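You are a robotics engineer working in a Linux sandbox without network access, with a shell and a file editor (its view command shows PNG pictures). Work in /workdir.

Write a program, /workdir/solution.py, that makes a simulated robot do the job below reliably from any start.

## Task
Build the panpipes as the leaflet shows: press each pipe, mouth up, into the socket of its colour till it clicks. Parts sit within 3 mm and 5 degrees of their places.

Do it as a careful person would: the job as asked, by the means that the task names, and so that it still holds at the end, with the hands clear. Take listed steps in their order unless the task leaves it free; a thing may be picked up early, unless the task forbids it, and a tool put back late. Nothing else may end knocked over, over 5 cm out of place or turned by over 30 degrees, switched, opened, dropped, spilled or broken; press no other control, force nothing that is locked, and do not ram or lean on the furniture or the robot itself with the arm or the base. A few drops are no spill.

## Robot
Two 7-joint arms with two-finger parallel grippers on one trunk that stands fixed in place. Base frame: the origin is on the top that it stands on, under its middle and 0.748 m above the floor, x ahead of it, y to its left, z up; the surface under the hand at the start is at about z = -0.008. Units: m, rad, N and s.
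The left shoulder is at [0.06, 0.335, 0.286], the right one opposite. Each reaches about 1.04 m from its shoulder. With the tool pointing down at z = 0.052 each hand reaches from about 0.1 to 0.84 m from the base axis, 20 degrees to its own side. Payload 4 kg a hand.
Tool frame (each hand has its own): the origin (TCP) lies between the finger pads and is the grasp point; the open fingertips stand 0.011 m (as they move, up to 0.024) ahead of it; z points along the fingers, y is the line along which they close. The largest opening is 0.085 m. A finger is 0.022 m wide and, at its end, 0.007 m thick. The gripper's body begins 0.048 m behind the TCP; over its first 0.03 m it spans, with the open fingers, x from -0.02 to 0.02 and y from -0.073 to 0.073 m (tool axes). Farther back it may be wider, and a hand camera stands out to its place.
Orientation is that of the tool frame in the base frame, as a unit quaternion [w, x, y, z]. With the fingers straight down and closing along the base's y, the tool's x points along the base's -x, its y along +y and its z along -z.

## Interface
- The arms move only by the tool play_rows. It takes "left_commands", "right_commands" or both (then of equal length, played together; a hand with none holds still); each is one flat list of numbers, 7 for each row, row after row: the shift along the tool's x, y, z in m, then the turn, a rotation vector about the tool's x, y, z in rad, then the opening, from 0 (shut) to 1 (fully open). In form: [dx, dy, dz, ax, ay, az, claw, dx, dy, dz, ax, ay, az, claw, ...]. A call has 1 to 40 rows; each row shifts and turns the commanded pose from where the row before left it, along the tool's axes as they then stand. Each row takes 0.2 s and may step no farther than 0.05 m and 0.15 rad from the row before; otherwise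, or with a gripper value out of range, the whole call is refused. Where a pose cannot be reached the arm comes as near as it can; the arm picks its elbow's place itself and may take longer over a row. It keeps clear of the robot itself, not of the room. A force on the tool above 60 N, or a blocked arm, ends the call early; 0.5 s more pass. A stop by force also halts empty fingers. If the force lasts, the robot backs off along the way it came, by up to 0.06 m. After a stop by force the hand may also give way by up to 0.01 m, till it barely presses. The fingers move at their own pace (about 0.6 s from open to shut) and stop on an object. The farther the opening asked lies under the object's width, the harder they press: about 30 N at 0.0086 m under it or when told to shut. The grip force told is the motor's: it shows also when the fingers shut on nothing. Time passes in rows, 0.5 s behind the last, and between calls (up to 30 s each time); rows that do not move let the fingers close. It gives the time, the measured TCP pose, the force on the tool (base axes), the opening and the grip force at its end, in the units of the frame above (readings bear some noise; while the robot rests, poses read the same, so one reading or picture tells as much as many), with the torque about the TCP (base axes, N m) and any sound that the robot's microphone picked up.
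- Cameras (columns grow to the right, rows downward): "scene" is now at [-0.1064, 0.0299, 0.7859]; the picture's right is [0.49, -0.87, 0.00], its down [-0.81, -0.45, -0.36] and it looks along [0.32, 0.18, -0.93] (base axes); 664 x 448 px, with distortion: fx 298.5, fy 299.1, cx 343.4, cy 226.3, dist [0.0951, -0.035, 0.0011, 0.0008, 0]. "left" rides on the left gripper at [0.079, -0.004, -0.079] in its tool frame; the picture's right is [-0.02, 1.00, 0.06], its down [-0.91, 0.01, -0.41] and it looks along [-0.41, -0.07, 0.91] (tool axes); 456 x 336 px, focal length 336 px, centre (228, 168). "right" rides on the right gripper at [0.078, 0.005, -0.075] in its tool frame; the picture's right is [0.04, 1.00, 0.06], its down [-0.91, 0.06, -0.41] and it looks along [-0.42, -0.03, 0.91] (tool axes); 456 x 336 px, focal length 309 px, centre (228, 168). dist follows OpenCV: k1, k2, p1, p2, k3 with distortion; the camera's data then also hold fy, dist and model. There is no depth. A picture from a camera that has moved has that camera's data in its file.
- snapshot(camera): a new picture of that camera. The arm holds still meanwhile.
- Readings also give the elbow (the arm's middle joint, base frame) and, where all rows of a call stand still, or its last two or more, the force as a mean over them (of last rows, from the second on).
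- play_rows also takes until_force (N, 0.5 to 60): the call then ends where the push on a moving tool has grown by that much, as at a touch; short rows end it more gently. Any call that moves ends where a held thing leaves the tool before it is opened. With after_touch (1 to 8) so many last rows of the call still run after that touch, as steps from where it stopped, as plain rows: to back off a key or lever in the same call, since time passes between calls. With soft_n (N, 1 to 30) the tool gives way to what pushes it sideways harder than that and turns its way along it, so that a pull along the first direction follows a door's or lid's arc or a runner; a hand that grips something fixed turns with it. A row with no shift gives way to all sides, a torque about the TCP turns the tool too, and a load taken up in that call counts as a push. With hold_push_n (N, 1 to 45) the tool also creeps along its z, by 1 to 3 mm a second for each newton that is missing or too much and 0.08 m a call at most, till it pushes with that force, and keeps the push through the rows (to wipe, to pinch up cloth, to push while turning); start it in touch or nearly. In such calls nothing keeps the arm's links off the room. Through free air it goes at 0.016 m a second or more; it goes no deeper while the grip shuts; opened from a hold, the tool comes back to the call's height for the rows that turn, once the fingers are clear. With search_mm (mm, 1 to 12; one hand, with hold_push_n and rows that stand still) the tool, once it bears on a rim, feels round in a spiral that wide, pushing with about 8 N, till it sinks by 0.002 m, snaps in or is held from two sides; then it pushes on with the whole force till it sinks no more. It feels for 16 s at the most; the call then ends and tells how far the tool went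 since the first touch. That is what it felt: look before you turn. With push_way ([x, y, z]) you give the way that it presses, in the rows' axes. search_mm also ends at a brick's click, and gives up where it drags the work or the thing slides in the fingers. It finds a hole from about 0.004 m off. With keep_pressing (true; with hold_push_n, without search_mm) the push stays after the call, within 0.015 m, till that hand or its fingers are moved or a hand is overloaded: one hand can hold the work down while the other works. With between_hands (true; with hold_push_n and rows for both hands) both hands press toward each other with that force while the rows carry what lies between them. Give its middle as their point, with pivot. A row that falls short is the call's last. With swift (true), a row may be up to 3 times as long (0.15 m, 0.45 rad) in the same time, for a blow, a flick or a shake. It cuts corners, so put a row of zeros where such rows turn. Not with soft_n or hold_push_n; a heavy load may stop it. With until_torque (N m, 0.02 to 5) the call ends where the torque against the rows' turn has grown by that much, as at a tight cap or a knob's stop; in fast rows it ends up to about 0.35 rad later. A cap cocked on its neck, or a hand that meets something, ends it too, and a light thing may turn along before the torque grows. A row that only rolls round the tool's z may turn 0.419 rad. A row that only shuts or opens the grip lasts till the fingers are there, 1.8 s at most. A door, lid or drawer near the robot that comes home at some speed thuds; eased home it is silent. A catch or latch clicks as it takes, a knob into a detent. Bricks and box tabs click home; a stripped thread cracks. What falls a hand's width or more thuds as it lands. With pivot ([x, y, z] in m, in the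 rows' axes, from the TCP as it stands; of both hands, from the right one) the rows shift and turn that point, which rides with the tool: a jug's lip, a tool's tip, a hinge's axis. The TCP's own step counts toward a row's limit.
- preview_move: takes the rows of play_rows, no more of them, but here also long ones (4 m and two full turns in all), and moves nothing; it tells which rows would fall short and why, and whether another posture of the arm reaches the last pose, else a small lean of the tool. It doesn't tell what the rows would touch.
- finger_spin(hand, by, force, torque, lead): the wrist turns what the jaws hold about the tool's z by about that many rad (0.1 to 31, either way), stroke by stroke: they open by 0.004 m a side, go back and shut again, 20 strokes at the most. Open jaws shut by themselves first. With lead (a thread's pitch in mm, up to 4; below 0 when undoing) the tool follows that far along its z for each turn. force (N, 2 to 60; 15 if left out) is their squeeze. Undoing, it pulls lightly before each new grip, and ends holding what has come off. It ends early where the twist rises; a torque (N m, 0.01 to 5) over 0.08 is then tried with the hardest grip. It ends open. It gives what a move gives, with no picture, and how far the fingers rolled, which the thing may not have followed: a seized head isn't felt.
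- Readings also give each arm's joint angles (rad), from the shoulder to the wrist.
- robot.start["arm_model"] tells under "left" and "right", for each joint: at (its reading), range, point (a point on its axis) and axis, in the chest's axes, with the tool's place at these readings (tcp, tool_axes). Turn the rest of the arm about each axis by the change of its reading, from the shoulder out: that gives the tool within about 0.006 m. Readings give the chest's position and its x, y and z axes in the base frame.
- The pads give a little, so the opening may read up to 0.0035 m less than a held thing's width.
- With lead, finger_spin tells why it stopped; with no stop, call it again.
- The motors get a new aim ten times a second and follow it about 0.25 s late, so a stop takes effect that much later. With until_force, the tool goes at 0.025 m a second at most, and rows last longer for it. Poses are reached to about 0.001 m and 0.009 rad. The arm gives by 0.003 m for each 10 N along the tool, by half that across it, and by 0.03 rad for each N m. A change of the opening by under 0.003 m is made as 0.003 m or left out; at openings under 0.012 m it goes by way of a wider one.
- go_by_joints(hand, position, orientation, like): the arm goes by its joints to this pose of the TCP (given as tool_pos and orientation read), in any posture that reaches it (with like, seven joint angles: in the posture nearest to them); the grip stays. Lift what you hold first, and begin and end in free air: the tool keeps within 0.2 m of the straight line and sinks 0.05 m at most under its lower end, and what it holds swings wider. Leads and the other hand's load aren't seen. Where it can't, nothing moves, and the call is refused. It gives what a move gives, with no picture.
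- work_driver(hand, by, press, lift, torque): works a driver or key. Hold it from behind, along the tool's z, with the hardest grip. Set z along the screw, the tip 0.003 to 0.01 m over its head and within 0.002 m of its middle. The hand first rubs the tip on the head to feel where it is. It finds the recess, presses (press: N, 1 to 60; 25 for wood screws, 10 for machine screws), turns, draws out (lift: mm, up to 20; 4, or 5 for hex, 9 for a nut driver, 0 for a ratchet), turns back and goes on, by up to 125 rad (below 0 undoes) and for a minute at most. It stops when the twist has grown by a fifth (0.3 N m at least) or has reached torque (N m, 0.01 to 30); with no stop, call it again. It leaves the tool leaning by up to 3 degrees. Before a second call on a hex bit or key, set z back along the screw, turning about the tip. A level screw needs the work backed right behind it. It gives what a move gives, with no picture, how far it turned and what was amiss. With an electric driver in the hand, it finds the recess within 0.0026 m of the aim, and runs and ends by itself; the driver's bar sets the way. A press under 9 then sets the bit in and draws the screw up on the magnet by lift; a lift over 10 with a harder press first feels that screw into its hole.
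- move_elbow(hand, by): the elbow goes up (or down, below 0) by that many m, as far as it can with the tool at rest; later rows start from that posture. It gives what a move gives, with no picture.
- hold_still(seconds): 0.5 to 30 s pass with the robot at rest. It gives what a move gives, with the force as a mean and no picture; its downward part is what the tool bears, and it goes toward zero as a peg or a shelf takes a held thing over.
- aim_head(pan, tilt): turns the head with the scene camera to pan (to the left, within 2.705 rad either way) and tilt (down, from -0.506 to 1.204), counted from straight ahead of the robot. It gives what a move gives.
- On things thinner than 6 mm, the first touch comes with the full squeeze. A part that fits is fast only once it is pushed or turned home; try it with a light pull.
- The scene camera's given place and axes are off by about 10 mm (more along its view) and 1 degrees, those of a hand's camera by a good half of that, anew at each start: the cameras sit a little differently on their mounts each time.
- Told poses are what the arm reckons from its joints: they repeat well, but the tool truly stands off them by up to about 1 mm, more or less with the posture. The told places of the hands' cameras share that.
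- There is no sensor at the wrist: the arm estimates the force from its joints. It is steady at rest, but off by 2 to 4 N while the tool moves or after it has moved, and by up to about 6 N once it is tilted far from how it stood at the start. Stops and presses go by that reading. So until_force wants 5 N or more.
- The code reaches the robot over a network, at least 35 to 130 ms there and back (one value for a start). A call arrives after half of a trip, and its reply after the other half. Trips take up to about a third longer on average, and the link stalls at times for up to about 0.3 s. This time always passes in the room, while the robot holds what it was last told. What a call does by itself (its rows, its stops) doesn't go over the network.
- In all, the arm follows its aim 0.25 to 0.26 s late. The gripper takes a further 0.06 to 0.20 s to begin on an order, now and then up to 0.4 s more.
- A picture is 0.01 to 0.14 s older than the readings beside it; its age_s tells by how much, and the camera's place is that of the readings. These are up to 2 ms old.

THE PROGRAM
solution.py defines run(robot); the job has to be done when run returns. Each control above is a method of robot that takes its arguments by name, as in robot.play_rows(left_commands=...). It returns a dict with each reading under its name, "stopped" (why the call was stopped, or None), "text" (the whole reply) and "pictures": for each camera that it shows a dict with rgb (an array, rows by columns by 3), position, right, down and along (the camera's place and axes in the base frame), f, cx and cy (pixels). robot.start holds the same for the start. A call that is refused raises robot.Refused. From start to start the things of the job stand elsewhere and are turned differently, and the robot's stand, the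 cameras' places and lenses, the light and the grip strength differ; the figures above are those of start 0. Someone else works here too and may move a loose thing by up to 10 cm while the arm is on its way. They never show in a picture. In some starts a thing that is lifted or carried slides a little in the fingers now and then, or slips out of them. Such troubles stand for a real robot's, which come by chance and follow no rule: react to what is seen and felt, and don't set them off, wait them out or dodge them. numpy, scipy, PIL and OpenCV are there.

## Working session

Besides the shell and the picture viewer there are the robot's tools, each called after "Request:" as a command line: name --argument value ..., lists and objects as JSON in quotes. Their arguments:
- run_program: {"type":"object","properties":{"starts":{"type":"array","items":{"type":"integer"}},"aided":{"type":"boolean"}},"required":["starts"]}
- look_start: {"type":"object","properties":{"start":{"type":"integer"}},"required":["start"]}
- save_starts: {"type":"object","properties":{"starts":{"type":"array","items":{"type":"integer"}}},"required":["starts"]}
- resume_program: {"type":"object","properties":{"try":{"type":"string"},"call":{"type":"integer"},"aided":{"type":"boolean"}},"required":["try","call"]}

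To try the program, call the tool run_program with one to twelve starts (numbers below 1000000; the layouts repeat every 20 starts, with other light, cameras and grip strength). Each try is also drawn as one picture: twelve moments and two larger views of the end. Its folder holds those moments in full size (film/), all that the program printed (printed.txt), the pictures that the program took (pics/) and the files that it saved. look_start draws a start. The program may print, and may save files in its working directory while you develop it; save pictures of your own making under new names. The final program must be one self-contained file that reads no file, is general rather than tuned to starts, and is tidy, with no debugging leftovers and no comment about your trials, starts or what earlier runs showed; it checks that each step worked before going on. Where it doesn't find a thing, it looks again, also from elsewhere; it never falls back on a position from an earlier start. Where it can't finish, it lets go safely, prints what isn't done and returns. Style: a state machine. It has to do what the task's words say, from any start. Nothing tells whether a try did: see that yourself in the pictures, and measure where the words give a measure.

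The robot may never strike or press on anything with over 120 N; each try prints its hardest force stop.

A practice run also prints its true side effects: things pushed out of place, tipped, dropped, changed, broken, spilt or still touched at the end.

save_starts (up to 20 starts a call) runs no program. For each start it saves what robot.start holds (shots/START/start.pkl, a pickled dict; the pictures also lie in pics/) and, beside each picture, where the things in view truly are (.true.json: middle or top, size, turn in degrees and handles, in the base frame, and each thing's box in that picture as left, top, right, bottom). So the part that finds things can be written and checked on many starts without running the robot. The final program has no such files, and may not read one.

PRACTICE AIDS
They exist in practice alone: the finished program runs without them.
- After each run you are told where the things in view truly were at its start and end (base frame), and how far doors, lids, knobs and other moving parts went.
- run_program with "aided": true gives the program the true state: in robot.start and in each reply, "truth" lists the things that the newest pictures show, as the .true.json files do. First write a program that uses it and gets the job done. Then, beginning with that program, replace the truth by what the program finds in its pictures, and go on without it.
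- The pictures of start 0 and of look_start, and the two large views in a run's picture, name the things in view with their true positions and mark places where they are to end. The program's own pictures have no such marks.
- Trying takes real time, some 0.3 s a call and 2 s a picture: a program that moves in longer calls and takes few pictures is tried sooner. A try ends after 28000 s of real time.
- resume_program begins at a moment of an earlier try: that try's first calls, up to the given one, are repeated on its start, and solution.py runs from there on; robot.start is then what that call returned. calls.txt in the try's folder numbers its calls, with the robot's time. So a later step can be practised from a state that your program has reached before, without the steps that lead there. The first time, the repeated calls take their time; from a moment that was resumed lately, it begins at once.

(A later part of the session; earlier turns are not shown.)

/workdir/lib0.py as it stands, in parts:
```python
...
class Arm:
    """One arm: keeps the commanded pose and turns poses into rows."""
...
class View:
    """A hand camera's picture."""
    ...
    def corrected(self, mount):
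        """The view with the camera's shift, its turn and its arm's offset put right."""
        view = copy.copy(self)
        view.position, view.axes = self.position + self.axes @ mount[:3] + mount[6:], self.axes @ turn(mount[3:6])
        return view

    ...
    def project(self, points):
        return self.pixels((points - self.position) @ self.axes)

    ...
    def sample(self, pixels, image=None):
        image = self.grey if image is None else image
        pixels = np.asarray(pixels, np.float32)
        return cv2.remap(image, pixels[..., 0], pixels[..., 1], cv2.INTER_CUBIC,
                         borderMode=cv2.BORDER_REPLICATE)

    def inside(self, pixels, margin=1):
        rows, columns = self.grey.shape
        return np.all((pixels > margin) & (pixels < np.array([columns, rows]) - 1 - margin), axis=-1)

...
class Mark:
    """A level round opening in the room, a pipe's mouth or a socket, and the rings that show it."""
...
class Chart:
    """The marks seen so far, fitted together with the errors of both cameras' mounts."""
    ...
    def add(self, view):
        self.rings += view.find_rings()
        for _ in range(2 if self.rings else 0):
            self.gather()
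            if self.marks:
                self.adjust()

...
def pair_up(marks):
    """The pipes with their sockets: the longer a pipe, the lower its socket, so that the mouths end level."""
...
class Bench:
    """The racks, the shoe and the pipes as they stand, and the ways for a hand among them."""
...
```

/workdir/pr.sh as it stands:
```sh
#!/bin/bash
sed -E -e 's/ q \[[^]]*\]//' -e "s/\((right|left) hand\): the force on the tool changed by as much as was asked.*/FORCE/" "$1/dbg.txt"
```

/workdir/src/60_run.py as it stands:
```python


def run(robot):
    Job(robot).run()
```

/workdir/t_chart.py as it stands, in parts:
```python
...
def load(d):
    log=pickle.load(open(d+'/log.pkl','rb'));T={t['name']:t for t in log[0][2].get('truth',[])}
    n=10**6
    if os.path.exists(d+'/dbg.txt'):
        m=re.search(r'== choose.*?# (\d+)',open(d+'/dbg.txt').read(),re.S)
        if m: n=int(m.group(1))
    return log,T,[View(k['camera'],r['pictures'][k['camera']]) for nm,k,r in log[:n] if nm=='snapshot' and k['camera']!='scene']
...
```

Request:
run_program --starts '[4,6,7,12]' --aided true

```text
start 4: the program ran to its end; ended at 1546 s after 1040 calls; force stops 0; side effects: none; picture: runs/014_start4/film.png
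truly, at the start (base frame, m): red banded pipe middle [0.333, 0.238, 0.095], turned -78.0 degrees; orange banded pipe middle [0.368, -0.184, 0.086], turned -78.0 degrees; yellow banded pipe middle [0.316, -0.195, 0.077], turned -78.0 degrees; green banded pipe middle [0.281, 0.227, 0.074], turned -78.0 degrees; teal banded pipe middle [0.178, 0.205, 0.067], turned -78.0 degrees; blue banded pipe middle [0.229, 0.216, 0.061], turned -78.0 degrees; purple banded pipe middle [0.264, -0.205, 0.055], turned -78.0 degrees; leaflet middle [0.526, 0.197, 0.122], turned -86.0 degrees; panpipe shoe middle [0.231, 0.002, 0.067], turned -78.0 degrees
truly, at the end (base frame, m): red banded pipe middle [0.217, 0.065, 0.109], turned -36.0 degrees; orange banded pipe middle [0.222, 0.042, 0.118], turned -110.0 degrees; yellow banded pipe middle [0.227, 0.019, 0.126], turned -24.0 degrees; green banded pipe middle [0.232, -0.003, 0.13], turned -137.0 degrees; teal banded pipe middle [0.236, -0.024, 0.137], turned 54.0 degrees; blue banded pipe middle [0.24, -0.045, 0.143], turned 44.0 degrees; purple banded pipe middle [0.245, -0.065, 0.148], turned -138.0 degrees
carry (purple): the pipe slipped out of the fingers
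pick_up (purple): the fingers missed the pipe
pick_up (purple): the fingers missed the pipe
carry (green): the pipe slipped out of the fingers
All pipes have clicked home.
elbows 0.5639 -0.5139 calls 1040

start 6: the program ran to its end; ended at 1189 s after 798 calls; force stops 0; side effects: none; picture: runs/014_start6/film.png
truly, at the start (base frame, m): red banded pipe middle [0.399, 0.2, 0.097], turned -98.0 degrees; orange banded pipe middle [0.349, 0.207, 0.088], turned -98.0 degrees; yellow banded pipe middle [0.289, -0.209, 0.08], turned -98.0 degrees; green banded pipe middle [0.238, -0.201, 0.077], turned -98.0 degrees; teal banded pipe middle [0.188, -0.194, 0.07], turned -98.0 degrees; blue banded pipe middle [0.298, 0.214, 0.064], turned -98.0 degrees; purple banded pipe middle [0.248, 0.222, 0.059], turned -98.0 degrees; kitchen roll middle [0.37, 0.352, 0.115], turned 117.0 degrees; leaflet middle [0.451, -0.134, 0.123], turned -89.0 degrees; panpipe shoe middle [0.225, 0.013, 0.07], turned -98.0 degrees
truly, at the end (base frame, m): red banded pipe middle [0.235, 0.075, 0.111], turned -66.0 degrees; orange banded pipe middle [0.231, 0.052, 0.12], turned -157.0 degrees; yellow banded pipe middle [0.228, 0.03, 0.128], turned -126.0 degrees; green banded pipe middle [0.225, 0.008, 0.131], turned -37.0 degrees; teal banded pipe middle [0.222, -0.013, 0.138], turned 143.0 degrees; blue banded pipe middle [0.219, -0.033, 0.144], turned -156.0 degrees; purple banded pipe middle [0.32, -0.044, 0.007], turned -8.0 degrees; kitchen roll middle [0.37, 0.352, 0.115], turned 117.0 degrees; leaflet middle [0.451, -0.134, 0.123], turned -89.0 degrees; handbell middle [0.32, -0.476, 0.066], turned -17.0 degrees
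carry (purple): the pipe slipped out of the fingers
pick_up (purple): the fingers missed the pipe
pick_up (purple): the fingers missed the pipe
pick_up (purple): the fingers missed the pipe
pick_up (purple): the fingers missed the pipe
pick_up (purple): the fingers missed the pipe
Not pressed home: purple
elbows 0.4499 -0.3732 calls 798

start 7: the program ran to its end; ended at 413 s after 287 calls; force stops 0; side effects: none; picture: runs/014_start7/film.png
truly, at the start (base frame, m): red banded pipe middle [0.376, 0.279, 0.1], turned -88.0 degrees; orange banded pipe middle [0.288, -0.145, 0.091], turned -88.0 degrees; yellow banded pipe middle [0.341, -0.143, 0.083], turned -88.0 degrees; green banded pipe middle [0.27, 0.275, 0.079], turned -88.0 degrees; teal banded pipe middle [0.216, 0.273, 0.072], turned -88.0 degrees; blue banded pipe middle [0.323, 0.277, 0.066], turned -88.0 degrees; purple banded pipe middle [0.234, -0.147, 0.061], turned -88.0 degrees; leaflet middle [0.536, -0.023, 0.141], turned -72.0 degrees; panpipe shoe middle [0.236, 0.063, 0.072], turned -88.0 degrees
truly, at the end (base frame, m): red banded pipe middle [0.233, 0.129, 0.115], turned -46.0 degrees; orange banded pipe middle [0.234, 0.104, 0.124], turned -35.0 degrees; yellow banded pipe middle [0.235, 0.081, 0.132], turned -145.0 degrees; green banded pipe middle [0.236, 0.058, 0.136], turned -145.0 degrees; teal banded pipe middle [0.237, 0.036, 0.143], turned 35.0 degrees; blue banded pipe middle [0.238, 0.015, 0.149], turned -145.0 degrees; purple banded pipe middle [0.239, -0.005, 0.154], turned -125.0 degrees; handbell middle [0.391, 0.578, 0.065], turned -137.0 degrees
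All pipes have clicked home.
elbows 0.4109 -0.3628 calls 287

start 12: the program ran to its end; ended at 501 s after 329 calls; force stops 0; side effects: none; picture: runs/014_start12/film.png
truly, at the start (base frame, m): red banded pipe middle [0.289, 0.189, 0.101], turned -93.0 degrees; orange banded pipe middle [0.159, -0.225, 0.091], turned -93.0 degrees; yellow banded pipe middle [0.213, -0.228, 0.083], turned -93.0 degrees; green banded pipe middle [0.235, 0.192, 0.079], turned -93.0 degrees; teal banded pipe middle [0.126, 0.197, 0.072], turned -93.0 degrees; blue banded pipe middle [0.18, 0.195, 0.066], turned -93.0 degrees; purple banded pipe middle [0.105, -0.222, 0.06], turned -93.0 degrees; leaflet middle [0.477, -0.069, 0.128], turned -100.0 degrees; panpipe shoe middle [0.127, -0.013, 0.072], turned -93.0 degrees
truly, at the end (base frame, m): red banded pipe middle [0.131, 0.054, 0.116], turned -59.0 degrees; orange banded pipe middle [0.13, 0.029, 0.125], turned -56.0 degrees; yellow banded pipe middle [0.129, 0.005, 0.133], turned 33.0 degrees; green banded pipe middle [0.127, -0.018, 0.137], turned -156.0 degrees; teal banded pipe middle [0.126, -0.041, 0.144], turned 58.0 degrees; blue banded pipe middle [0.125, -0.062, 0.15], turned 33.0 degrees; purple banded pipe middle [0.124, -0.083, 0.156], turned -126.0 degrees
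carry (teal): the pipe slipped out of the fingers
All pipes have clicked home.
elbows 0.361 -0.4062 calls 329
```

```bash
cd /workdir; cat > st.sh <<'E'
#!/bin/bash
# log without the calls inside survey/search
./pr.sh $1 | awk '/^==/{s=$2} (s!="survey"&&s!="search"&&s!="inspect")||/^==|TRUTH/' | grep -v "snap [lr]" | sed -E 's/ T \[[^]]*\]//; s/  +/ /g' | cut -c1-190
E
chmod +x st.sh; ./st.sh runs/014_start6 | sed -n '/== carry purple/,$p' | head -42; grep -h "TRUTH search" runs/014_start4/dbg.txt runs/014_start12/dbg.txt | sed -E 's/in hand \[[^]]*\]//; s/  +/ /g'
```

```text
== carry purple
 # 100 143.0 play l [0.2497, -0.0586, 0.2421] F [-0.4, 0.1, 0.1] w 0.0 38.9 el 0.198 ['heard: thud, thud', 'stopped in row 32 (left hand): the held thing left the tool; the commanded pose is
== recover purple
 # 101 144.2 play l [0.2496, -0.0584, 0.2421] F [-0.8, 0.6, 0.0] w 0.0287 0.0 el 0.198 
 # 102 145.8 play l [0.2492, -0.0587, 0.2918] F [-1.2, 0.9, 0.3] w 0.0287 0.1 el 0.208 
== search purple
TRUTH search purple [0.216, -0.119, 0.015] tilt 90 [0.005, 0.026] in hand [ 67.7 70.7 252.1] mid [ 0.217 -0.121 0.014] ax [-0.55 -0.83 0.02] yaw -33.0
== pick_up purple
TRUTH pick_up purple [0.216, -0.119, 0.015] tilt 90 [0.005, 0.026] in hand [ 67.7 70.7 252.1] mid [ 0.217 -0.121 0.014] ax [-0.55 -0.83 0.02] yaw -33.0
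== roll purple
 # 167 223.0 play r [0.2461, -0.0078, 0.28] F [-0.1, 0.4, -1.0] w 0.0851 0.0 el -0.077 
 # 168 224.5 play r [0.246, -0.0079, 0.36] F [-0.4, 0.4, -0.9] w 0.0851 0.1 el -0.100 
 # 169 231.9 go_b r [0.3796, -0.3198, 0.4499] F [0.0, 0.6, -0.2] w 0.0851 0.1 el -0.338 
 # 171 236.9 play l [0.2406, -0.0993, 0.2797] F [-0.3, -0.4, -0.6] w 0.0 39.2 el 0.146 
 # 173 245.5 play l [0.2428, -0.0994, 0.0828] F [0.1, -1.2, -1.3] w 0.0 39.9 el 0.094 {'until_force': 8} 
 # 174 247.3 play l [0.2424, -0.0995, 0.0528] F [-2.3, 0.2, -1.4] w 0.0 39.0 el 0.083 {'until_force': 8} 
 # 175 248.1 play l [0.2429, -0.0996, 0.0533] F [-2.4, 0.1, -1.3] w 0.0 39.2 el 0.083 
 # 176 250.2 play l [0.2433, -0.1002, 0.0437] F [-1.8, -0.2, -1.2] w 0.0 38.4 el 0.080 {'until_force': 6.0} ["stopped in row 8 FORCE
 # 177 251.0 play l [0.2441, -0.1009, 0.0436] F [-0.6, -0.4, 2.9] w 0.0 39.2 el 0.079 
 # 178 254.4 play l [0.2603, -0.1112, 0.0396] F [-1.9, 0.1, 0.8] w 0.0 39.3 el 0.073 
 # 179 255.8 play l [0.2595, -0.1111, 0.0505] F [-1.2, 0.4, -1.7] w 0.0 39.9 el 0.077 
 # 180 257.0 play l [0.2507, -0.1043, 0.053] F [-1.4, 0.9, 0.6] w 0.0 40.1 el 0.081 {'until_force': 8} 
 # 181 257.8 play l [0.2509, -0.1042, 0.0528] F [-1.3, 0.9, 0.5] w 0.0 39.2 el 0.081 
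 # 182 260.1 play l [0.2516, -0.1047, 0.0422] F [-1.4, 1.3, -0.4] w 0.0 38.8 el 0.077 {'until_force': 6.0} ["stopped in row 9 FORCE
 # 183 260.9 play l [0.2516, -0.1047, 0.0421] F [-0.8, 2.0, 2.7] w 0.0 38.6 el 0.077 
 # 184 264.3 play l [0.2664, -0.1145, 0.0365] F [-1.2, 2.0, -1.8] w 0.0 39.2 el 0.071 
 # 185 265.6 play l [0.2669, -0.1155, 0.0495] F [-1.5, 0.3, -1.6] w 0.0 39.1 el 0.075 
 # 186 266.8 play l [0.2578, -0.1099, 0.0515] F [-1.3, 0.0, -0.6] w 0.0 39.2 el 0.078 {'until_force': 8} 
 # 187 267.6 play l [0.2582, -0.11, 0.0516] F [-1.2, 0.1, -0.5] w 0.0 39.2 el 0.078 
 # 188 269.9 play l [0.2587, -0.1097, 0.0415] F [-1.8, 0.1, -0.3] w 0.0 39.5 el 0.074 {'until_force': 6.0} ["stopped in row 9 FORCE
 # 189 270.6 play l [0.2595, -0.1101, 0.0411] F [-1.7, 1.3, 1.7] w 0.0 38.5 el 0.074 
 # 190 274.0 play l [0.2748, -0.1201, 0.0361] F [-2.1, 0.3, -1.8] w 0.0 38.9 el 0.068 
 # 191 275.4 play l [0.2752, -0.1199, 0.0488] F [-0.4, -0.4, -2.0] w 0.0 39.5 el 0.072 
 # 192 277.9 play l [0.2747, -0.1206, 0.2799] F [-1.4, 0.6, -1.1] w 0.0 39.1 el 0.121 
TRUTH roll purple [0.227, -0.127, 0.015] tilt 90 [0.006, 0.024] in hand [ 43.1 31.8 263.9] mid [ 0.217 -0.121 0.014] ax [-0.55 -0.83 0.02] yaw 147.0
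== search purple
TRUTH search purple [0.227, -0.127, 0.015] tilt 90 [0.006, 0.024] in hand [-46.1 146.7 243.2] mid [ 0.228 -0.129 0.014] ax [-0.55 -0.83 0.03] yaw 147.0
== pick_up purple
 # 249 351.1 play r [0.2139, 0.0225, 0.3601] F [-0.3, 1.4, -1.7] w 0.0851 0.0 el -0.138 
 # 250 356.4 go_b r [0.3799, -0.32, 0.4499] F [0.8, 0.6, 0.2] w 0.0851 0.0 el -0.337 
 # 252 361.9 play l [0.228, -0.1292, 0.28] F [-1.6, 0.6, -0.3] w 0.0284 0.0 el 0.166 
 # 254 370.6 play l [0.2284, -0.1289, 0.0801] F [-0.8, 1.0, -1.0] w 0.0284 0.0 el 0.089 {'until_force': 8} 
TRUTH search purple [0.422, 0.128, 0.002] tilt 90 [-0.009, 0.013] mid [0.422 0.128 0.001] ax [-0.27 0.96 0. ] yaw 15.0
TRUTH search purple [0.342, -0.018, 0.002] tilt 90 [-0.009, 0.013] mid [ 0.342 -0.019 0.001] ax [-0.2 0.98 0. ] yaw 12.0
TRUTH search purple [0.342, -0.018, 0.002] tilt 90 [-0.009, 0.013] mid [ 0.342 -0.019 0.001] ax [-0.2 0.98 0. ] yaw 12.0
TRUTH search purple [0.355, -0.015, 0.002] tilt 90 [-0.009, 0.013] mid [ 0.354 -0.017 0.001] ax [-0.2 0.98 0. ] yaw 12.0
TRUTH search purple [0.344, -0.026, 0.043] tilt 0 [-0.006, 0.092] mid [ 0.344 -0.027 0.043] ax [0. 0. 1.] yaw -120.0
TRUTH search green [0.29, 0.095, 0.062] tilt 0 [-0.006, 0.129] mid [0.258 0.207 0.044] ax [0.98 0.18 0.03] yaw -111.0
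TRUTH search green [0.29, 0.095, 0.062] tilt 0 [-0.006, 0.129] mid [0.261 0.209 0.043] ax [0.98 0.2 0.02] yaw -111.0
TRUTH search green [0.305, 0.009, 0.003] tilt 90 [-0.009, 0.016] mid [0.261 0.21 0.043] ax [0.98 0.2 0.02] yaw -170.0
TRUTH search green [0.305, 0.009, 0.003] tilt 90 [-0.009, 0.016] mid [0.305 0.008 0.003] ax [ 0.18 -0.98 0. ] yaw -170.0
TRUTH search green [0.326, 0.062, 0.003] tilt 90 [-0.01, 0.016] mid [0.326 0.062 0.003] ax [ 0.21 -0.98 0. ] yaw -168.0
TRUTH search green [0.344, -0.028, 0.062] tilt 0 [-0.006, 0.129] mid [ 0.344 -0.029 0.062] ax [0. 0. 1.] yaw -119.0
TRUTH search teal [0.194, -0.044, 0.06] tilt 0 [-0.003, 0.122] mid [ 0.194 -0.045 0.06 ] ax [0. 0. 1.] yaw 31.0
```

```bash
cd /workdir; ./st.sh runs/014_start6 | sed -n '/# 254 /,$p' | grep -v "until_force': 8} $" | sed -E 's/in hand \[[^]]*\]//' | head -34; echo; grep -n "TRUTH.*green" runs/014_start4/dbg.txt | sed -E 's/in hand \[[^]]*\]//; s/  +/ /g' | head -8;  grep -E "el (0\.(4[6-9]|5)|-0\.(4[2-9]|5))" runs/014_start4/dbg.txt | sed -E 's/ [FT] \[[^]]*\]//g' | cut -c1-130 | head -14
```

```text
 # 256 372.8 play l [0.2283, -0.1288, 0.0604] F [-0.7, -0.2, 1.1] w 0.0284 0.0 el 0.079 
 # 257 377.5 play l [0.2286, -0.1291, 0.0233] F [-1.4, 1.6, 5.6] w 0.0284 1.2 el 0.059 {'until_force': 6.0} 
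 # 258 378.3 play l [0.2285, -0.129, 0.0234] F [-1.1, 0.8, 2.3] w 0.0284 0.8 el 0.059 
 # 259 379.5 play l [0.2283, -0.1294, 0.024] F [-2.4, -0.7, 3.7] w 0.0149 49.1 el 0.059 
TRUTH pick_up purple [0.229, -0.128, 0.015] tilt 90 [0.006, 0.024]  believed [ 0.6 0. 10. ] mid [ 0.228 -0.129 0.014] ax [-0.55 -0.83 0.03] yaw 145.0
== put_down purple
 # 262 388.2 play l [0.3237, -0.0426, 0.1401] F [-2.0, 0.7, -0.7] w 0.0149 48.3 el 0.231 
 # 263 390.2 play l [0.3239, -0.0432, 0.0498] F [-1.4, 0.4, -0.5] w 0.0149 49.6 el 0.192 
 # 264 393.4 play l [0.3239, -0.0423, 0.0292] F [-2.2, 0.3, 1.6] w 0.0149 48.7 el 0.181 {'until_force': 6.0} ["stopped in row 13 FORCE
 # 265 394.2 play l [0.324, -0.0424, 0.0292] F [-2.2, 0.4, 1.6] w 0.0149 48.9 el 0.181 
 # 266 395.2 play l [0.324, -0.0424, 0.029] F [-2.4, 0.0, 0.4] w 0.0287 0.0 el 0.181 
 # 267 396.7 play l [0.3239, -0.0425, 0.079] F [-0.7, 0.1, -0.9] w 0.0287 0.1 el 0.206 
TRUTH put_down purple [0.324, -0.044, 0.007] tilt 90 [-0.002, 0.016]  mid [ 0.324 -0.043 0.019] ax [0.14 0.99 0. ] yaw -8.0
== search purple
TRUTH search purple [0.324, -0.044, 0.007] tilt 90 [-0.002, 0.016]  mid [ 0.325 -0.045 0.006] ax [0.15 0.99 0. ] yaw -8.0
== pick_up purple
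 # 330 preview right hand would fall short: row 7 (row 7: joint 6 at its end (1 is at the shoulder); short by 0.009 m and 0.279 rad; another posture of the arm reaches the last pose)
 # 331 476.3 play r [0.2453, -0.0078, 0.3607] F [-0.5, 0.8, -1.9] w 0.0287 0.0 el -0.100 
 # 332 go_by_joints REFUSED it found no way there; nothing moved
 # 333 preview right hand would fall short: row 7 (row 7: joint 3, 6 at its end (1 is at the shoulder); short by 0.019 m and 0.471 rad; another posture of the arm reaches the last pose)
 # 334 go_by_joints REFUSED it found no way there; nothing moved
 # 335 484.1 go_b r [0.3795, -0.32, 0.4497] F [1.0, 0.2, 0.5] w 0.0287 0.0 el -0.338 
 # 337 489.6 play l [0.3256, -0.0354, 0.2798] F [0.0, -0.3, -0.8] w 0.0287 0.0 el 0.293 
 # 341 499.8 play l [0.3261, -0.0356, 0.0771] F [-0.9, 0.9, 1.3] w 0.0287 0.1 el 0.216 
 # 342 505.0 play l [0.3257, -0.0353, 0.0379] F [-1.2, -0.6, 0.7] w 0.0287 0.1 el 0.200 {'until_force': 6.0} ["stopped in row 22 FORCE
 # 343 505.8 play l [0.3256, -0.0349, 0.0401] F [-0.3, -0.5, -0.6] w 0.0287 0.1 el 0.201 
 # 344 506.9 play l [0.3259, -0.0349, 0.04] F [-1.8, -0.8, 0.6] w 0.0 38.6 el 0.202 
== recover purple
 # 345 507.9 play l [0.3258, -0.0349, 0.04] F [-1.9, -0.9, 0.8] w 0.0287 0.1 el 0.202 
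 # 346 509.5 play l [0.3265, -0.0345, 0.0898] F [-1.9, 1.4, 0.2] w 0.0287 0.0 el 0.223 
== search purple
TRUTH search purple [0.324, -0.044, 0.007] tilt 90 [-0.002, 0.016]  mid [ 0.325 -0.045 0.006] ax [0.14 0.99 0. ] yaw -8.0
== pick_up purple
 # 407 595.8 play r [0.3263, -0.0344, 0.2797] F [-1.3, -0.4, 0.4] w 0.0287 0.0 el -0.025 

491:TRUTH search green [0.29, 0.095, 0.062] tilt 0 [-0.006, 0.129] mid [0.258 0.207 0.044] ax [0.98 0.18 0.03] yaw -111.0
494:TRUTH pick_up green [0.29, 0.095, 0.062] tilt 0 [-0.006, 0.129] mid [0.258 0.207 0.044] ax [0.98 0.18 0.03] yaw -111.0
511:TRUTH roll green [0.29, 0.095, 0.062] tilt 0 [-0.006, 0.129] mid [0.258 0.207 0.044] ax [0.98 0.18 0.03] yaw -111.0
544:TRUTH search green [0.29, 0.095, 0.062] tilt 0 [-0.006, 0.129] mid [0.261 0.209 0.043] ax [0.98 0.2 0.02] yaw -111.0
547:TRUTH pick_up green [0.29, 0.095, 0.062] tilt 0 [-0.006, 0.129] mid [0.261 0.209 0.043] ax [0.98 0.2 0.02] yaw -111.0
567:TRUTH roll green [0.305, 0.009, 0.003] tilt 90 [-0.009, 0.016] mid [0.261 0.209 0.043] ax [0.98 0.2 0.02] yaw -170.0
600:TRUTH search green [0.305, 0.009, 0.003] tilt 90 [-0.009, 0.016] mid [0.261 0.21 0.043] ax [0.98 0.2 0.02] yaw -170.0
603:TRUTH pick_up green [0.305, 0.009, 0.003] tilt 90 [-0.009, 0.016] mid [0.261 0.21 0.043] ax [0.98 0.2 0.02] yaw -170.0
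 # 108 152.2 play l [0.2532, 0.0815, 0.2603] w 0.0851 0.0 el 0.503 q [-0.71, 0.66, -1.59, 2.05, 0.09, 0.94, 1.29]  
 # 821 1216.0 play l [0.3332, 0.2361, 0.3521] w 0.0851 0.0 el 0.564 q [-1.36, 0.61, -1.98, 1.84, 0.24, 1.31, 0.91]  
 # 825 1220.1 play l [0.2202, 0.2136, 0.3525] w 0.0851 0.0 el 0.485 q [-2.24, 0.54, -2.67, 2.1, -0.07, 1.25, 0.85]  
 # 896 1330.2 play l [0.252, 0.0821, 0.2608] w 0.0851 0.1 el 0.505 q [-0.71, 0.67, -1.6, 2.05, 0.11, 0.95, 1.25]  
 # 932 1378.6 play r [0.2831, -0.0607, 0.2605] w 0.0851 0.1 el -0.514 q [-0.55, 0.93, -1.72, 1.94, 0.45, 1.06, 0.93]  
 # 934 1380.7 move r [0.283, -0.0608, 0.2606] w 0.0851 0.1 el -0.458 q [-0.55, 0.58, -1.36, 1.94, -0.03, 0.98, 1.46] {'by': 0.1} 
```

```bash
cd /workdir; f() { grep -E "^ # ($1) |^==" runs/014_start4/dbg.txt | grep -v snap | sed -E 's/ [FT] \[[^]]*\]//g' | grep -B1 "^ #" | cut -c1-200; echo; }; f "10[2-9]|11[01]"; f "92[5-9]|93[0-9]"; f "81[4-9]|82[0-9]"
```

```text
== recover purple
 # 102 145.6 play l [0.3081, -0.0518, 0.2466] w 0.03 0.0 el 0.245 q [0.45, 0.54, -0.86, 1.54, 0.42, 1.25, -0.01]  
 # 103 147.2 play l [0.3072, -0.0518, 0.2971] w 0.03 0.0 el 0.253 q [0.45, 0.49, -0.88, 1.43, 0.38, 1.39, 0.03]  
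== search purple
 # 105 149.3 play l [0.234, -0.0978, 0.3384] w 0.0851 0.1 el 0.217 q [0.65, 0.5, -0.92, 1.29, 0.4, 1.53, 0.05]  
 # 108 152.2 play l [0.2532, 0.0815, 0.2603] w 0.0851 0.0 el 0.503 q [-0.71, 0.66, -1.59, 2.05, 0.09, 0.94, 1.29]  
 # 110 154.9 move l [0.2532, 0.0812, 0.2603] w 0.0851 0.0 el 0.367 q [-0.36, 0.22, -0.81, 2.05, -0.5, 1.09, 1.98] {'by': 0.1} ['left hand out of reach, approached as far as the arm can: row 1']

== search green
 # 926 1372.3 play r [0.2175, -0.2488, 0.3485] w 0.0851 0.2 el -0.328 q [-0.04, -0.46, 0.12, 2.13, -0.35, 1.43, 1.49]  
 # 929 1375.6 play r [0.229, -0.0219, 0.2605] w 0.0851 0.0 el -0.344 q [-0.09, 0.13, -1.24, 2.0, 0.17, 0.9, -0.14]  
 # 932 1378.6 play r [0.2831, -0.0607, 0.2605] w 0.0851 0.1 el -0.514 q [-0.55, 0.93, -1.72, 1.94, 0.45, 1.06, 0.93]  
 # 934 1380.7 move r [0.283, -0.0608, 0.2606] w 0.0851 0.1 el -0.458 q [-0.55, 0.58, -1.36, 1.94, -0.03, 0.98, 1.46] {'by': 0.1} 
 # 936 1383.5 play r [0.2157, 0.0018, 0.2604] w 0.0851 0.0 el -0.297 q [0.23, 0.48, -1.31, 1.78, 0.49, 1.27, 1.62]  
 # 939 1386.5 play r [0.2235, 0.0247, 0.2589] w 0.0851 0.1 el -0.244 q [0.59, 0.42, -0.87, 1.66, 0.39, 1.31, 0.54]  

== search green
 # 815 1209.9 play l [0.3358, 0.0637, 0.3393] w 0.0851 0.0 el 0.345 q [-0.04, 0.36, -1.13, 1.53, 0.32, 1.46, 0.47]  
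 # 818 1212.1 play l [0.2341, -0.0975, 0.3402] w 0.0851 0.1 el 0.216 q [0.61, 0.54, -1.01, 1.28, 0.44, 1.56, 0.01]  
 # 821 1216.0 play l [0.3332, 0.2361, 0.3521] w 0.0851 0.0 el 0.564 q [-1.36, 0.61, -1.98, 1.84, 0.24, 1.31, 0.91]  
 # 823 1218.3 move l [0.3334, 0.2361, 0.3519] w 0.0851 0.0 el 0.391 q [-1.86, 0.18, -1.91, 1.84, -0.24, 1.34, 1.57] {'by': 0.1} ['left hand out of reach, approached as far as the arm can: row 1']
 # 825 1220.1 play l [0.2202, 0.2136, 0.3525] w 0.0851 0.0 el 0.485 q [-2.24, 0.54, -2.67, 2.1, -0.07, 1.25, 0.85]  
 # 827 1221.5 move l [0.2206, 0.2134, 0.3525] w 0.0851 0.1 el 0.446 q [-2.44, 0.5, -2.74, 2.1, -0.15, 1.28, 1.0] {'by': 0.1} ['left hand out of reach, approached as far as the arm can: row 1']
 # 829 1223.7 play l [0.2283, 0.0339, 0.2608] w 0.0851 0.0 el 0.322 q [-1.86, -0.0, -2.82, 2.04, -0.03, 0.9, 0.11]  
```

```bash
cd /workdir; ls shots; python - <<'E'
import json,glob,numpy as np,pickle
for s in range(14):
    T={}
    for f in glob.glob(f'shots/{s}/pics/*.true.json')+glob.glob(f'shots/{s}/*.true.json'):
        j=json.load(open(f)); j=j if isinstance(j,list) else j.get('things',j)
        for t in j: T[t['name']]=t
    if 'leaflet' not in T or 'panpipe shoe' not in T: print(s,'?'); continue
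    sh,l=T['panpipe shoe'],T['leaflet']; a=np.radians(sh['yaw']); row=np.array([np.cos(a),np.sin(a)]); fr=np.array([-row[1],row[0]]); c=np.array(sh['centre'][:2])
    b=np.radians(l['yaw']); lr=np.array([np.cos(b),np.sin(b)]); lf=np.array([-lr[1],lr[0]]); e=np.array(l['centre'][:2])-lf*l['size'][1]/2
    E=[e+k*lr*l['size'][0]/2-c for k in (-1,1)]
    print(s,'edge',[(round(x@row,2),round(x@fr,3)) for x in map(np.array,E)].__repr__().replace('np.float64',''),l['size'],[(n[:8],round(float((t['centre'][:2]-c)@row),2),round(float((t['centre'][:2]-c)@fr),2),t['size'][0],t['size'][2]) for n,t in T.items() if 'pipe' not in n and n!='leaflet'])
E
```

```text
0
1
10
11
12
13
2
20
21
22
23
24
25
26
27
28
29
3
30
31
32
33
4
40
5
52
53
6
60
7
72
73
8
9
0 edge [((-0.09), (0.176)), ((0.31), (0.224))] [0.397, 0.182, 0.251] [('handbell', -0.39, 0.18, 0.076, 0.133)]
1 edge [((-0.11), (0.158)), ((0.32), (0.166))] [0.437, 0.2, 0.276] [('storage ', 0.45, 0.01, 0.114, 0.2)]
2 edge [((-0.12), (0.194)), ((0.31), (0.263))] [0.436, 0.2, 0.276] []
3 edge [((-0.09), (0.145)), ((0.34), (0.259))] [0.442, 0.203, 0.279] [('washing-', 0.46, 0.16, 0.078, 0.225)]
4 edge [((-0.34), (0.265)), ((0.06), (0.209))] [0.405, 0.186, 0.256] [('storage ', 0.39, 0.23, 0.114, 0.2)]
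5 edge [((-0.16), (0.252)), ((0.23), (0.211))] [0.395, 0.181, 0.249] [('kitchen ', -0.3, 0.33, 0.112, 0.23)]
6 edge [((-0.06), (0.125)), ((0.32), (0.186))] [0.39, 0.179, 0.246] [('spray bo', -0.39, 0.17, 0.111, 0.27)]
7 edge [((-0.09), (0.136)), ((0.34), (0.26))] [0.45, 0.206, 0.284] [('washing-', -0.29, 0.24, 0.078, 0.225)]
8 edge [((-0.07), (0.214)), ((0.34), (0.272))] [0.414, 0.19, 0.262] []
9 edge [((-0.24), (0.202)), ((0.2), (0.202))] [0.44, 0.202, 0.278] [('trumpet ', -0.47, 0.22, 0.092, 0.15)]
10 edge [((-0.07), (0.126)), ((0.32), (0.24))] [0.412, 0.189, 0.26] []
11 edge [((-0.26), (0.258)), ((0.13), (0.231))] [0.391, 0.179, 0.247] [('kitchen ', 0.3, 0.29, 0.112, 0.23)]
12 edge [((-0.18), (0.284)), ((0.23), (0.234))] [0.412, 0.189, 0.261] [('handbell', -0.28, 0.31, 0.076, 0.133)]
13 edge [((-0.22), (0.227)), ((0.23), (0.203))] [0.446, 0.205, 0.282] []
```

```bash
cd /workdir; cat > t_cache.py <<'E'
"""Caches survey views, chart and truth for each layout."""
import pickle,sys,numpy as np,lib0 as L
for d in sys.argv[1:]:
    log=pickle.load(open(d+'/log.pkl','rb')); pics=[]; T={}
    for n,k,r in log:
        if n=='play_rows' and min(list(v for a,v in k.items() if 'commands' in a)[0][6::7])<0.9: break
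        for t in r.get('truth',[]) or []: T[t['name']]=t
        if n=='snapshot': pics.append((k['camera'],r['pictures'][k['camera']]))
    c=L.Chart()
    for h,p in pics: c.add(L.View(h,p))
    s=int(d.split('start')[1])
    pickle.dump(dict(start=log[0][2],pics=pics,mounts=c.mounts,marks=[(m.at,m.radius) for m in c.marks],truth=T),open('/tmp/cache_%d.pkl'%s,'wb')); print(d,len(pics),len(c.marks))
E
export OMP_NUM_THREADS=1; (python t_cache.py runs/010_start0 runs/010_start1 runs/011_start2 runs/011_start3 runs/014_start4 runs/012_start5 runs/014_start6 & python t_cache.py runs/014_start7 runs/012_start8 runs/012_start9 runs/012_start10 runs/011_start11 runs/014_start12 runs/012_start13; wait) | tr '\n' ';'
cat > t_leaf.py <<'E'
import pickle,sys,numpy as np,cv2,lib0 as L
class R_: pass
def load(s):
    C=pickle.load(open('/tmp/cache_%d.pkl'%s,'rb')); rb=R_(); rb.start=C['start']
    views=[L.View(h,p).corrected(C['mounts'][h]) for h,p in C['pics']]
    b=L.Bench(L.pair_up([L.Mark(a,r,[]) for a,r in C['marks']]),[L.Arm(rb,h) for h in L.HANDS])
    return b,views,C['truth']
if __name__=='__main__':
    ims=[]
    for s in range(14):
        b,views,T=load(s); c=b.clearing-0.105*b.front
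        g=c+np.arange(0.36,0.04,-0.002)[:,None,None]*b.front+np.arange(-0.3,0.3,0.002)[:,None]*b.row
        st=np.array([np.where(v.inside(v.project(g))[...,None],v.sample(v.project(g),v.rgb)/np.median(v.grey),np.nan) for v in views])
        ims.append(np.clip(np.nan_to_num(np.nanmedian(st,0))*100,0,255))
    ims+=[ims[0]*0]*2
    cv2.imwrite('/tmp/m.png',np.vstack([np.hstack(ims[i:i+4]) for i in range(0,16,4)])[...,::-1].astype(np.uint8))
E
python t_leaf.py 2>&1 | grep -v -i warn | tail -3
```

```text
runs/014_start7 28 14;runs/012_start8 28 14;runs/012_start9 28 14;runs/012_start10 28 14;runs/011_start11 24 14;runs/014_start12 28 15;runs/012_start13 28 14;runs/010_start0 16 14;runs/010_start1 24 14;runs/011_start2 24 14;runs/011_start3 52 14;runs/014_start4 28 14;runs/012_start5 28 14;runs/014_start6 28 14;  ims.append(np.clip(np.nan_to_num(np.nanmedian(st,0))*100,0,255))
```

View /tmp/m.png

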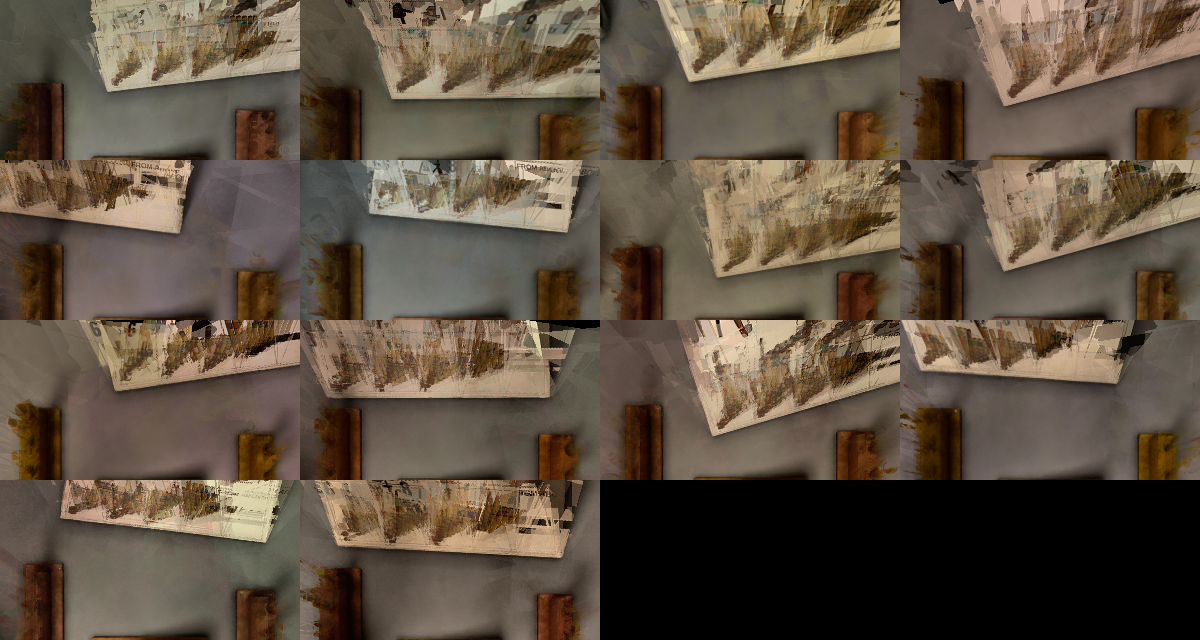

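```bash
cd /workdir && ls && ls src && cat build.sh && wc -l src/*.py && cat src/00_head.py src/10_arm.py
```

```text
__pycache__
build.sh
dump.py
explore_base.py
hand_shape.py
leaf.py
lib0.py
mont.py
ortho.py
pics
pr.sh
replay.py
runs
shots
solution.py
src
st.sh
start0
t_cache.py
t_chart.py
t_diff.py
t_fit.py
t_leaf.py
t_lost.py
t_lostv.py
t_near.py
t_plan.py
t_plan2.py
t_rings.py
t_ways.py
00_head.py
10_arm.py
20_rings.py
30_chart.py
40_plan.py
45_lost.py
50_job.py
60_run.py
dbg.py
x_collect.py
x_drop.py
x_drop2.py
x_phys.py
x_phys2.py
#!/bin/bash
cd /workdir
cat src/[0-5]*.py > lib0.py
if [ "$1" = dbg ]; then cat lib0.py src/dbg.py $2 > solution.py; else cat lib0.py src/60_run.py > solution.py; fi
python -m py_compile solution.py && wc -l solution.py
   62 src/00_head.py
  210 src/10_arm.py
  117 src/20_rings.py
  115 src/30_chart.py
  314 src/40_plan.py
  136 src/45_lost.py
  349 src/50_job.py
    4 src/60_run.py
   55 src/dbg.py
   23 src/x_collect.py
   35 src/x_drop.py
   11 src/x_drop2.py
   50 src/x_phys.py
   11 src/x_phys2.py
 1492 total
import copy
import itertools
from collections import namedtuple

import cv2
import numpy as np
from scipy import ndimage
from scipy.optimize import least_squares, minimize
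from scipy.spatial.distance import cdist
from scipy.spatial.transform import Rotation

UP = np.array([0.0, 0.0, 1.0])
HANDS = {"left": 1.0, "right": -1.0}


def unit(v):
    return v / np.linalg.norm(v)


def turn(rotvec):
    return Rotation.from_rotvec(rotvec).as_matrix()


def rotvec(matrix):
    return Rotation.from_matrix(matrix).as_rotvec()


def angle_between(axes, other):
    return np.linalg.norm(rotvec(axes.T @ other))


def moved(pose, by):
    return pose[0] + by, pose[1]


def stretched(ends, length):
    """The ends of a rod of this length with the same middle and direction."""
    return ends.mean(0) + np.outer([0.5, -0.5], unit(ends[0] - ends[1]) * length)


def wrap(angle):
    return (angle + np.pi) % (2 * np.pi) - np.pi


def heading(v):
    return np.arctan2(v[1], v[0])


def level(angle):
    return np.array([np.cos(angle), np.sin(angle), 0.0])


def meeting_point(origins, rays, weights=1.0):
    """The point nearest to a bundle of rays."""
    across = (np.eye(3) - rays[..., :, None] * rays[..., None, :]) * np.asarray(weights)[..., None, None]
    return np.linalg.solve(across.sum(-3), (across @ origins[..., None]).sum(-3))[..., 0]


def tool_axes(side, lean=0.0):
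    """Fingers down, the camera on the compass side given; the hand leans toward that side."""
    return turn(UP * side) @ turn([0, lean, 0]) @ np.diag([1.0, -1.0, -1.0])


# ---------------------------------------------------------------- arms

WRIST_BACK = 0.31               # from the TCP back to the wrist joint
UPPER_ARM, FOREARM = 0.421, 0.314
LONGEST_SPAN = 0.715            # from the shoulder to the wrist
FULL_OPENING = 0.085
CLEAR_Z = 0.28                  # an empty hand this high passes over the work
FREE_Z = 0.36                   # and this high over all that stands on the top
PARKING = {"left": (0.36, 0.45, 0.45), "right": (0.38, -0.32, 0.45)}     # clear of the work and of the walls


class Trouble(Exception):
    """A step did not work out."""


class Arm:
    """One arm: keeps the commanded pose and turns poses into rows."""

    def __init__(self, robot, hand):
        self.robot, self.hand = robot, hand
        self.model = robot.start["arm_model"][hand]
        self.chest = np.array(robot.start["chest position"])
        self.shoulder = self.chest + np.append(self.model["point"][0][:2], self.model["point"][1][2])
        self.reply = robot.start
        self.opening = FULL_OPENING
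        self.clicked = False
        self.aim = position, axes = self.pose
        picture = robot.start["pictures"][hand]
        self.eye, self.gaze = (picture["position"] - position) @ axes, picture["along"] @ axes

    def read(self, name):
        return np.array(self.reply[f"{self.hand}_{name}"], float)

    @property
    def pose(self):
        return self.read("tool_pos"), Rotation.from_quat(np.roll(self.read("orientation"), -1)).as_matrix()

    def joints_at(self, position, axes):
        """Wrist and elbow for a pose, with the elbow up."""
        wrist = position - WRIST_BACK * axes[:, 2]
        span = np.linalg.norm(wrist - self.shoulder)
        line = (wrist - self.shoulder) / span
        along = np.clip((UPPER_ARM ** 2 - FOREARM ** 2 + span ** 2) / (2 * span), 0, UPPER_ARM)
        elbow = self.shoulder + along * line + np.sqrt(UPPER_ARM ** 2 - along ** 2) * unit(UP - line[2] * line)
        return wrist, elbow

    def twist(self, position, axes):
        """How far the last joint is from the middle of its range, counted about the vertical."""
        wrist, elbow = self.joints_at(position, axes)
        return heading((wrist - elbow) @ axes)

    def slack(self, position, axes):
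        """The least angle that the elbow and the wrist have left at a pose."""
        wrist, elbow = self.joints_at(position, axes)
        cosine = (np.sum((wrist - self.shoulder) ** 2) - UPPER_ARM ** 2 - FOREARM ** 2) / (2 * UPPER_ARM * FOREARM)
        fold = np.arccos(np.clip(cosine, -1, 1))
        bend = np.arccos(np.clip(unit(wrist - elbow) @ axes[:, 2], -1, 1))
        limits = np.array(self.model["range"])[:, 1]
        return min(limits[3] - fold, fold - 0.4, limits[5] - bend, bend - 0.2,
                   limits[6] - abs(self.twist(position, axes)))

    def posture(self, position, axes):
        """Joint angles for a pose, with the elbow up."""
        points, spindles = np.array(self.model["point"]), np.array(self.model["axis"])
        elbow = self.joints_at(position, axes)[1]

        def misses(angles):
            spin, shift = np.eye(3), self.chest
            for joint, change in enumerate(angles - self.model["at"]):
                if joint == 3:
                    elbow_miss = spin @ points[3] + shift - elbow
                step = turn(unit(spindles[joint]) * change)
                spin, shift = spin @ step, shift + spin @ (points[joint] - step @ points[joint])
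            tool = spin @ np.array(self.model["tool_axes"]).T
            return np.concatenate([spin @ self.model["tcp"] + shift - position, 0.2 * (tool - axes).ravel(),
                                   0.3 * elbow_miss, 0.03 * angles[[2, 4]]])

        seeds = ([swing, 0.2, 0, 1.6, 0, 1.2, roll] for swing in (-0.8, 0.8) for roll in (-1.5, 1.5))
        return wrap(min((least_squares(misses, seed, max_nfev=25) for seed in seeds), key=lambda fit: fit.cost).x)

    def sight(self, target, side, lean, distance):
        """The pose from which the hand's camera looks at the target."""
        axes = tool_axes(side, lean)
        return target - axes @ (self.eye + distance * self.gaze), axes

    def rows(self, path, step=0.04, turn_step=0.14):
        position, axes = self.aim
        rows = []
        for next_position, next_axes in path:
            shift, spin = next_position - position, rotvec(axes.T @ next_axes)
            count = int(max(1, np.ceil(np.linalg.norm(shift) / step), np.ceil(np.linalg.norm(spin) / turn_step)))
            for i in range(count):
                local = shift @ axes @ turn(spin * i / count) / count
                rows.append([*local, *spin / count, self.opening / FULL_OPENING])
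            position, axes = next_position, next_axes
        return rows

    def commands(self, rows):
        return {f"{self.hand}_commands": [float(value) for row in rows for value in row]}

    def play(self, rows, **options):
        """Plays rows; tells whether all of them ran."""
        for first in range(0, len(rows), 40):
            self.reply = self.robot.play_rows(**self.commands(rows[first:first + 40]), **options)
            self.clicked |= "snap" in self.reply["text"]
            if self.reply["stopped"]:
                self.aim = self.pose
                if "left the tool" in self.reply["text"]:
                    raise Trouble("the pipe slipped out of the fingers")
                return False
            for row in rows[first:first + 40]:
                self.aim = self.aim[0] + self.aim[1] @ row[:3], self.aim[1] @ turn(row[3:6])
        return True

    def preview(self, path):
        return self.robot.preview_move(**self.commands(self.rows(path, step=0.2, turn_step=0.6)))["text"]

    def reaches(self, path):
        return "fall short" not in self.preview(path)

    def check_arrival(self, position, axes):
        now, now_axes = self.pose
        if self.reply["stopped"] or np.linalg.norm(now - position) > 0.005 or angle_between(now_axes, axes) > 0.04:
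            self.aim = self.pose
            raise Trouble(f"the {self.hand} hand did not arrive ({self.reply['stopped'] or 'it fell short'})")
        self.aim = now, axes

    def follow(self, path, **steps):
        """Moves through free air."""
        self.play(self.rows(path, **steps))
        self.check_arrival(*path[-1])

    def shift(self, by, step=0.012):
        self.follow([moved(self.aim, by)], step=step)

    def rise(self, height, step=0.025):
        """Goes up to a height, or as near to it as the arm can."""
        if self.aim[0][2] < height - 0.01:
            self.play(self.rows(self.ascent(self.aim, height), step=step))
            self.aim = self.pose

    def feel(self, by, force=6.0, step=0.002):
        """Moves slowly till the hand meets something; tells whether it did."""
        start, before = self.aim, self.pose[0]
        if self.play(self.rows([moved(start, by)], step=step), until_force=force):
            return False
        self.aim = moved(start, unit(by) * ((self.pose[0] - before) @ unit(by)))
        return True

    def sweep(self, start, end, count=1):
        """A straight path that turns about the vertical the way the last joint allows."""
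        bearings = [heading(self.joints_at(*pose)[0] - self.shoulder) for pose in (start, end)]
        wanted = self.twist(*end) - self.twist(*start) + bearings[1] - bearings[0]
        swing = wanted + wrap(heading(end[1][:, 1]) - heading(start[1][:, 1]) - wanted)
        tip = rotvec((turn(UP * swing) @ start[1]).T @ end[1])
        shares = np.linspace(0, 1, max(count, int(abs(swing) / 0.5) + 1) + 1)[1:]
        return [(start[0] + (end[0] - start[0]) * s, turn(UP * swing * s) @ start[1] @ turn(tip * s)) for s in shares]

    def ascent(self, pose, height):
        """A path up to a height: straight while the arm is long enough, then drawing back toward the shoulder."""
        wrist = self.joints_at(*pose)[0] - self.shoulder
        rise, out = max(0.0, height - pose[0][2]), np.linalg.norm(wrist[:2])
        straight = max(0.0, np.sqrt(max(0.0, LONGEST_SPAN ** 2 - out ** 2)) - wrist[2])
        if rise <= straight:
            return [moved(pose, UP * rise)]
        back = out - np.sqrt(LONGEST_SPAN ** 2 - (wrist[2] + rise) ** 2)
        return [moved(pose, UP * straight), moved(pose, UP * rise - back * level(heading(wrist)))]

    def arch(self, end, over):
        """A path up to the height `over`, across, and down."""
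        up, down = self.ascent(self.aim, over), self.ascent(end, over)[::-1]
        return up + self.sweep(up[-1], down[0]) + down[1:] + [end]

    def repose(self, position, axes):
        """Goes by the joints, high over the top, to a pose with the elbow up; tells whether there was a way."""
        self.rise(FREE_Z)
        if self.aim[0][2] < CLEAR_Z:
            return False
        position, axes = self.ascent((position, axes), FREE_Z)[-1]
        quaternion = np.roll(Rotation.from_matrix(axes).as_quat(), 1)
        try:
            self.reply = self.robot.go_by_joints(hand=self.hand, position=position.tolist(),
                                                 orientation=quaternion.tolist(),
                                                 like=self.posture(position, axes).tolist())
        except self.robot.Refused:
            return False
        self.check_arrival(position, axes)
        return True

    def travel(self, pose, over=CLEAR_Z):
        """Takes the empty hand to a pose; tells whether the arm reaches it."""
        if HANDS[self.hand] * (self.read("elbow")[1] - self.shoulder[1]) > 0.045:
            self.reply = self.robot.move_elbow(hand=self.hand, by=0.1)
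        verdict = self.preview(self.arch(pose, over))
        if "another posture" in verdict and self.repose(*pose):
            verdict = self.preview(self.arch(pose, over))
        if "fall short" in verdict:
            return False
        self.follow(self.arch(pose, over))
        return True

    def grip(self, opening):
        self.opening = opening
        self.play(self.rows([self.aim]))

    def park(self):
        pose = np.array(PARKING[self.hand]), tool_axes(-0.8 * HANDS[self.hand])
        if np.linalg.norm(self.aim[0] - pose[0]) > 0.01 and not self.repose(*pose):
            self.follow(self.arch(pose, FREE_Z))
```

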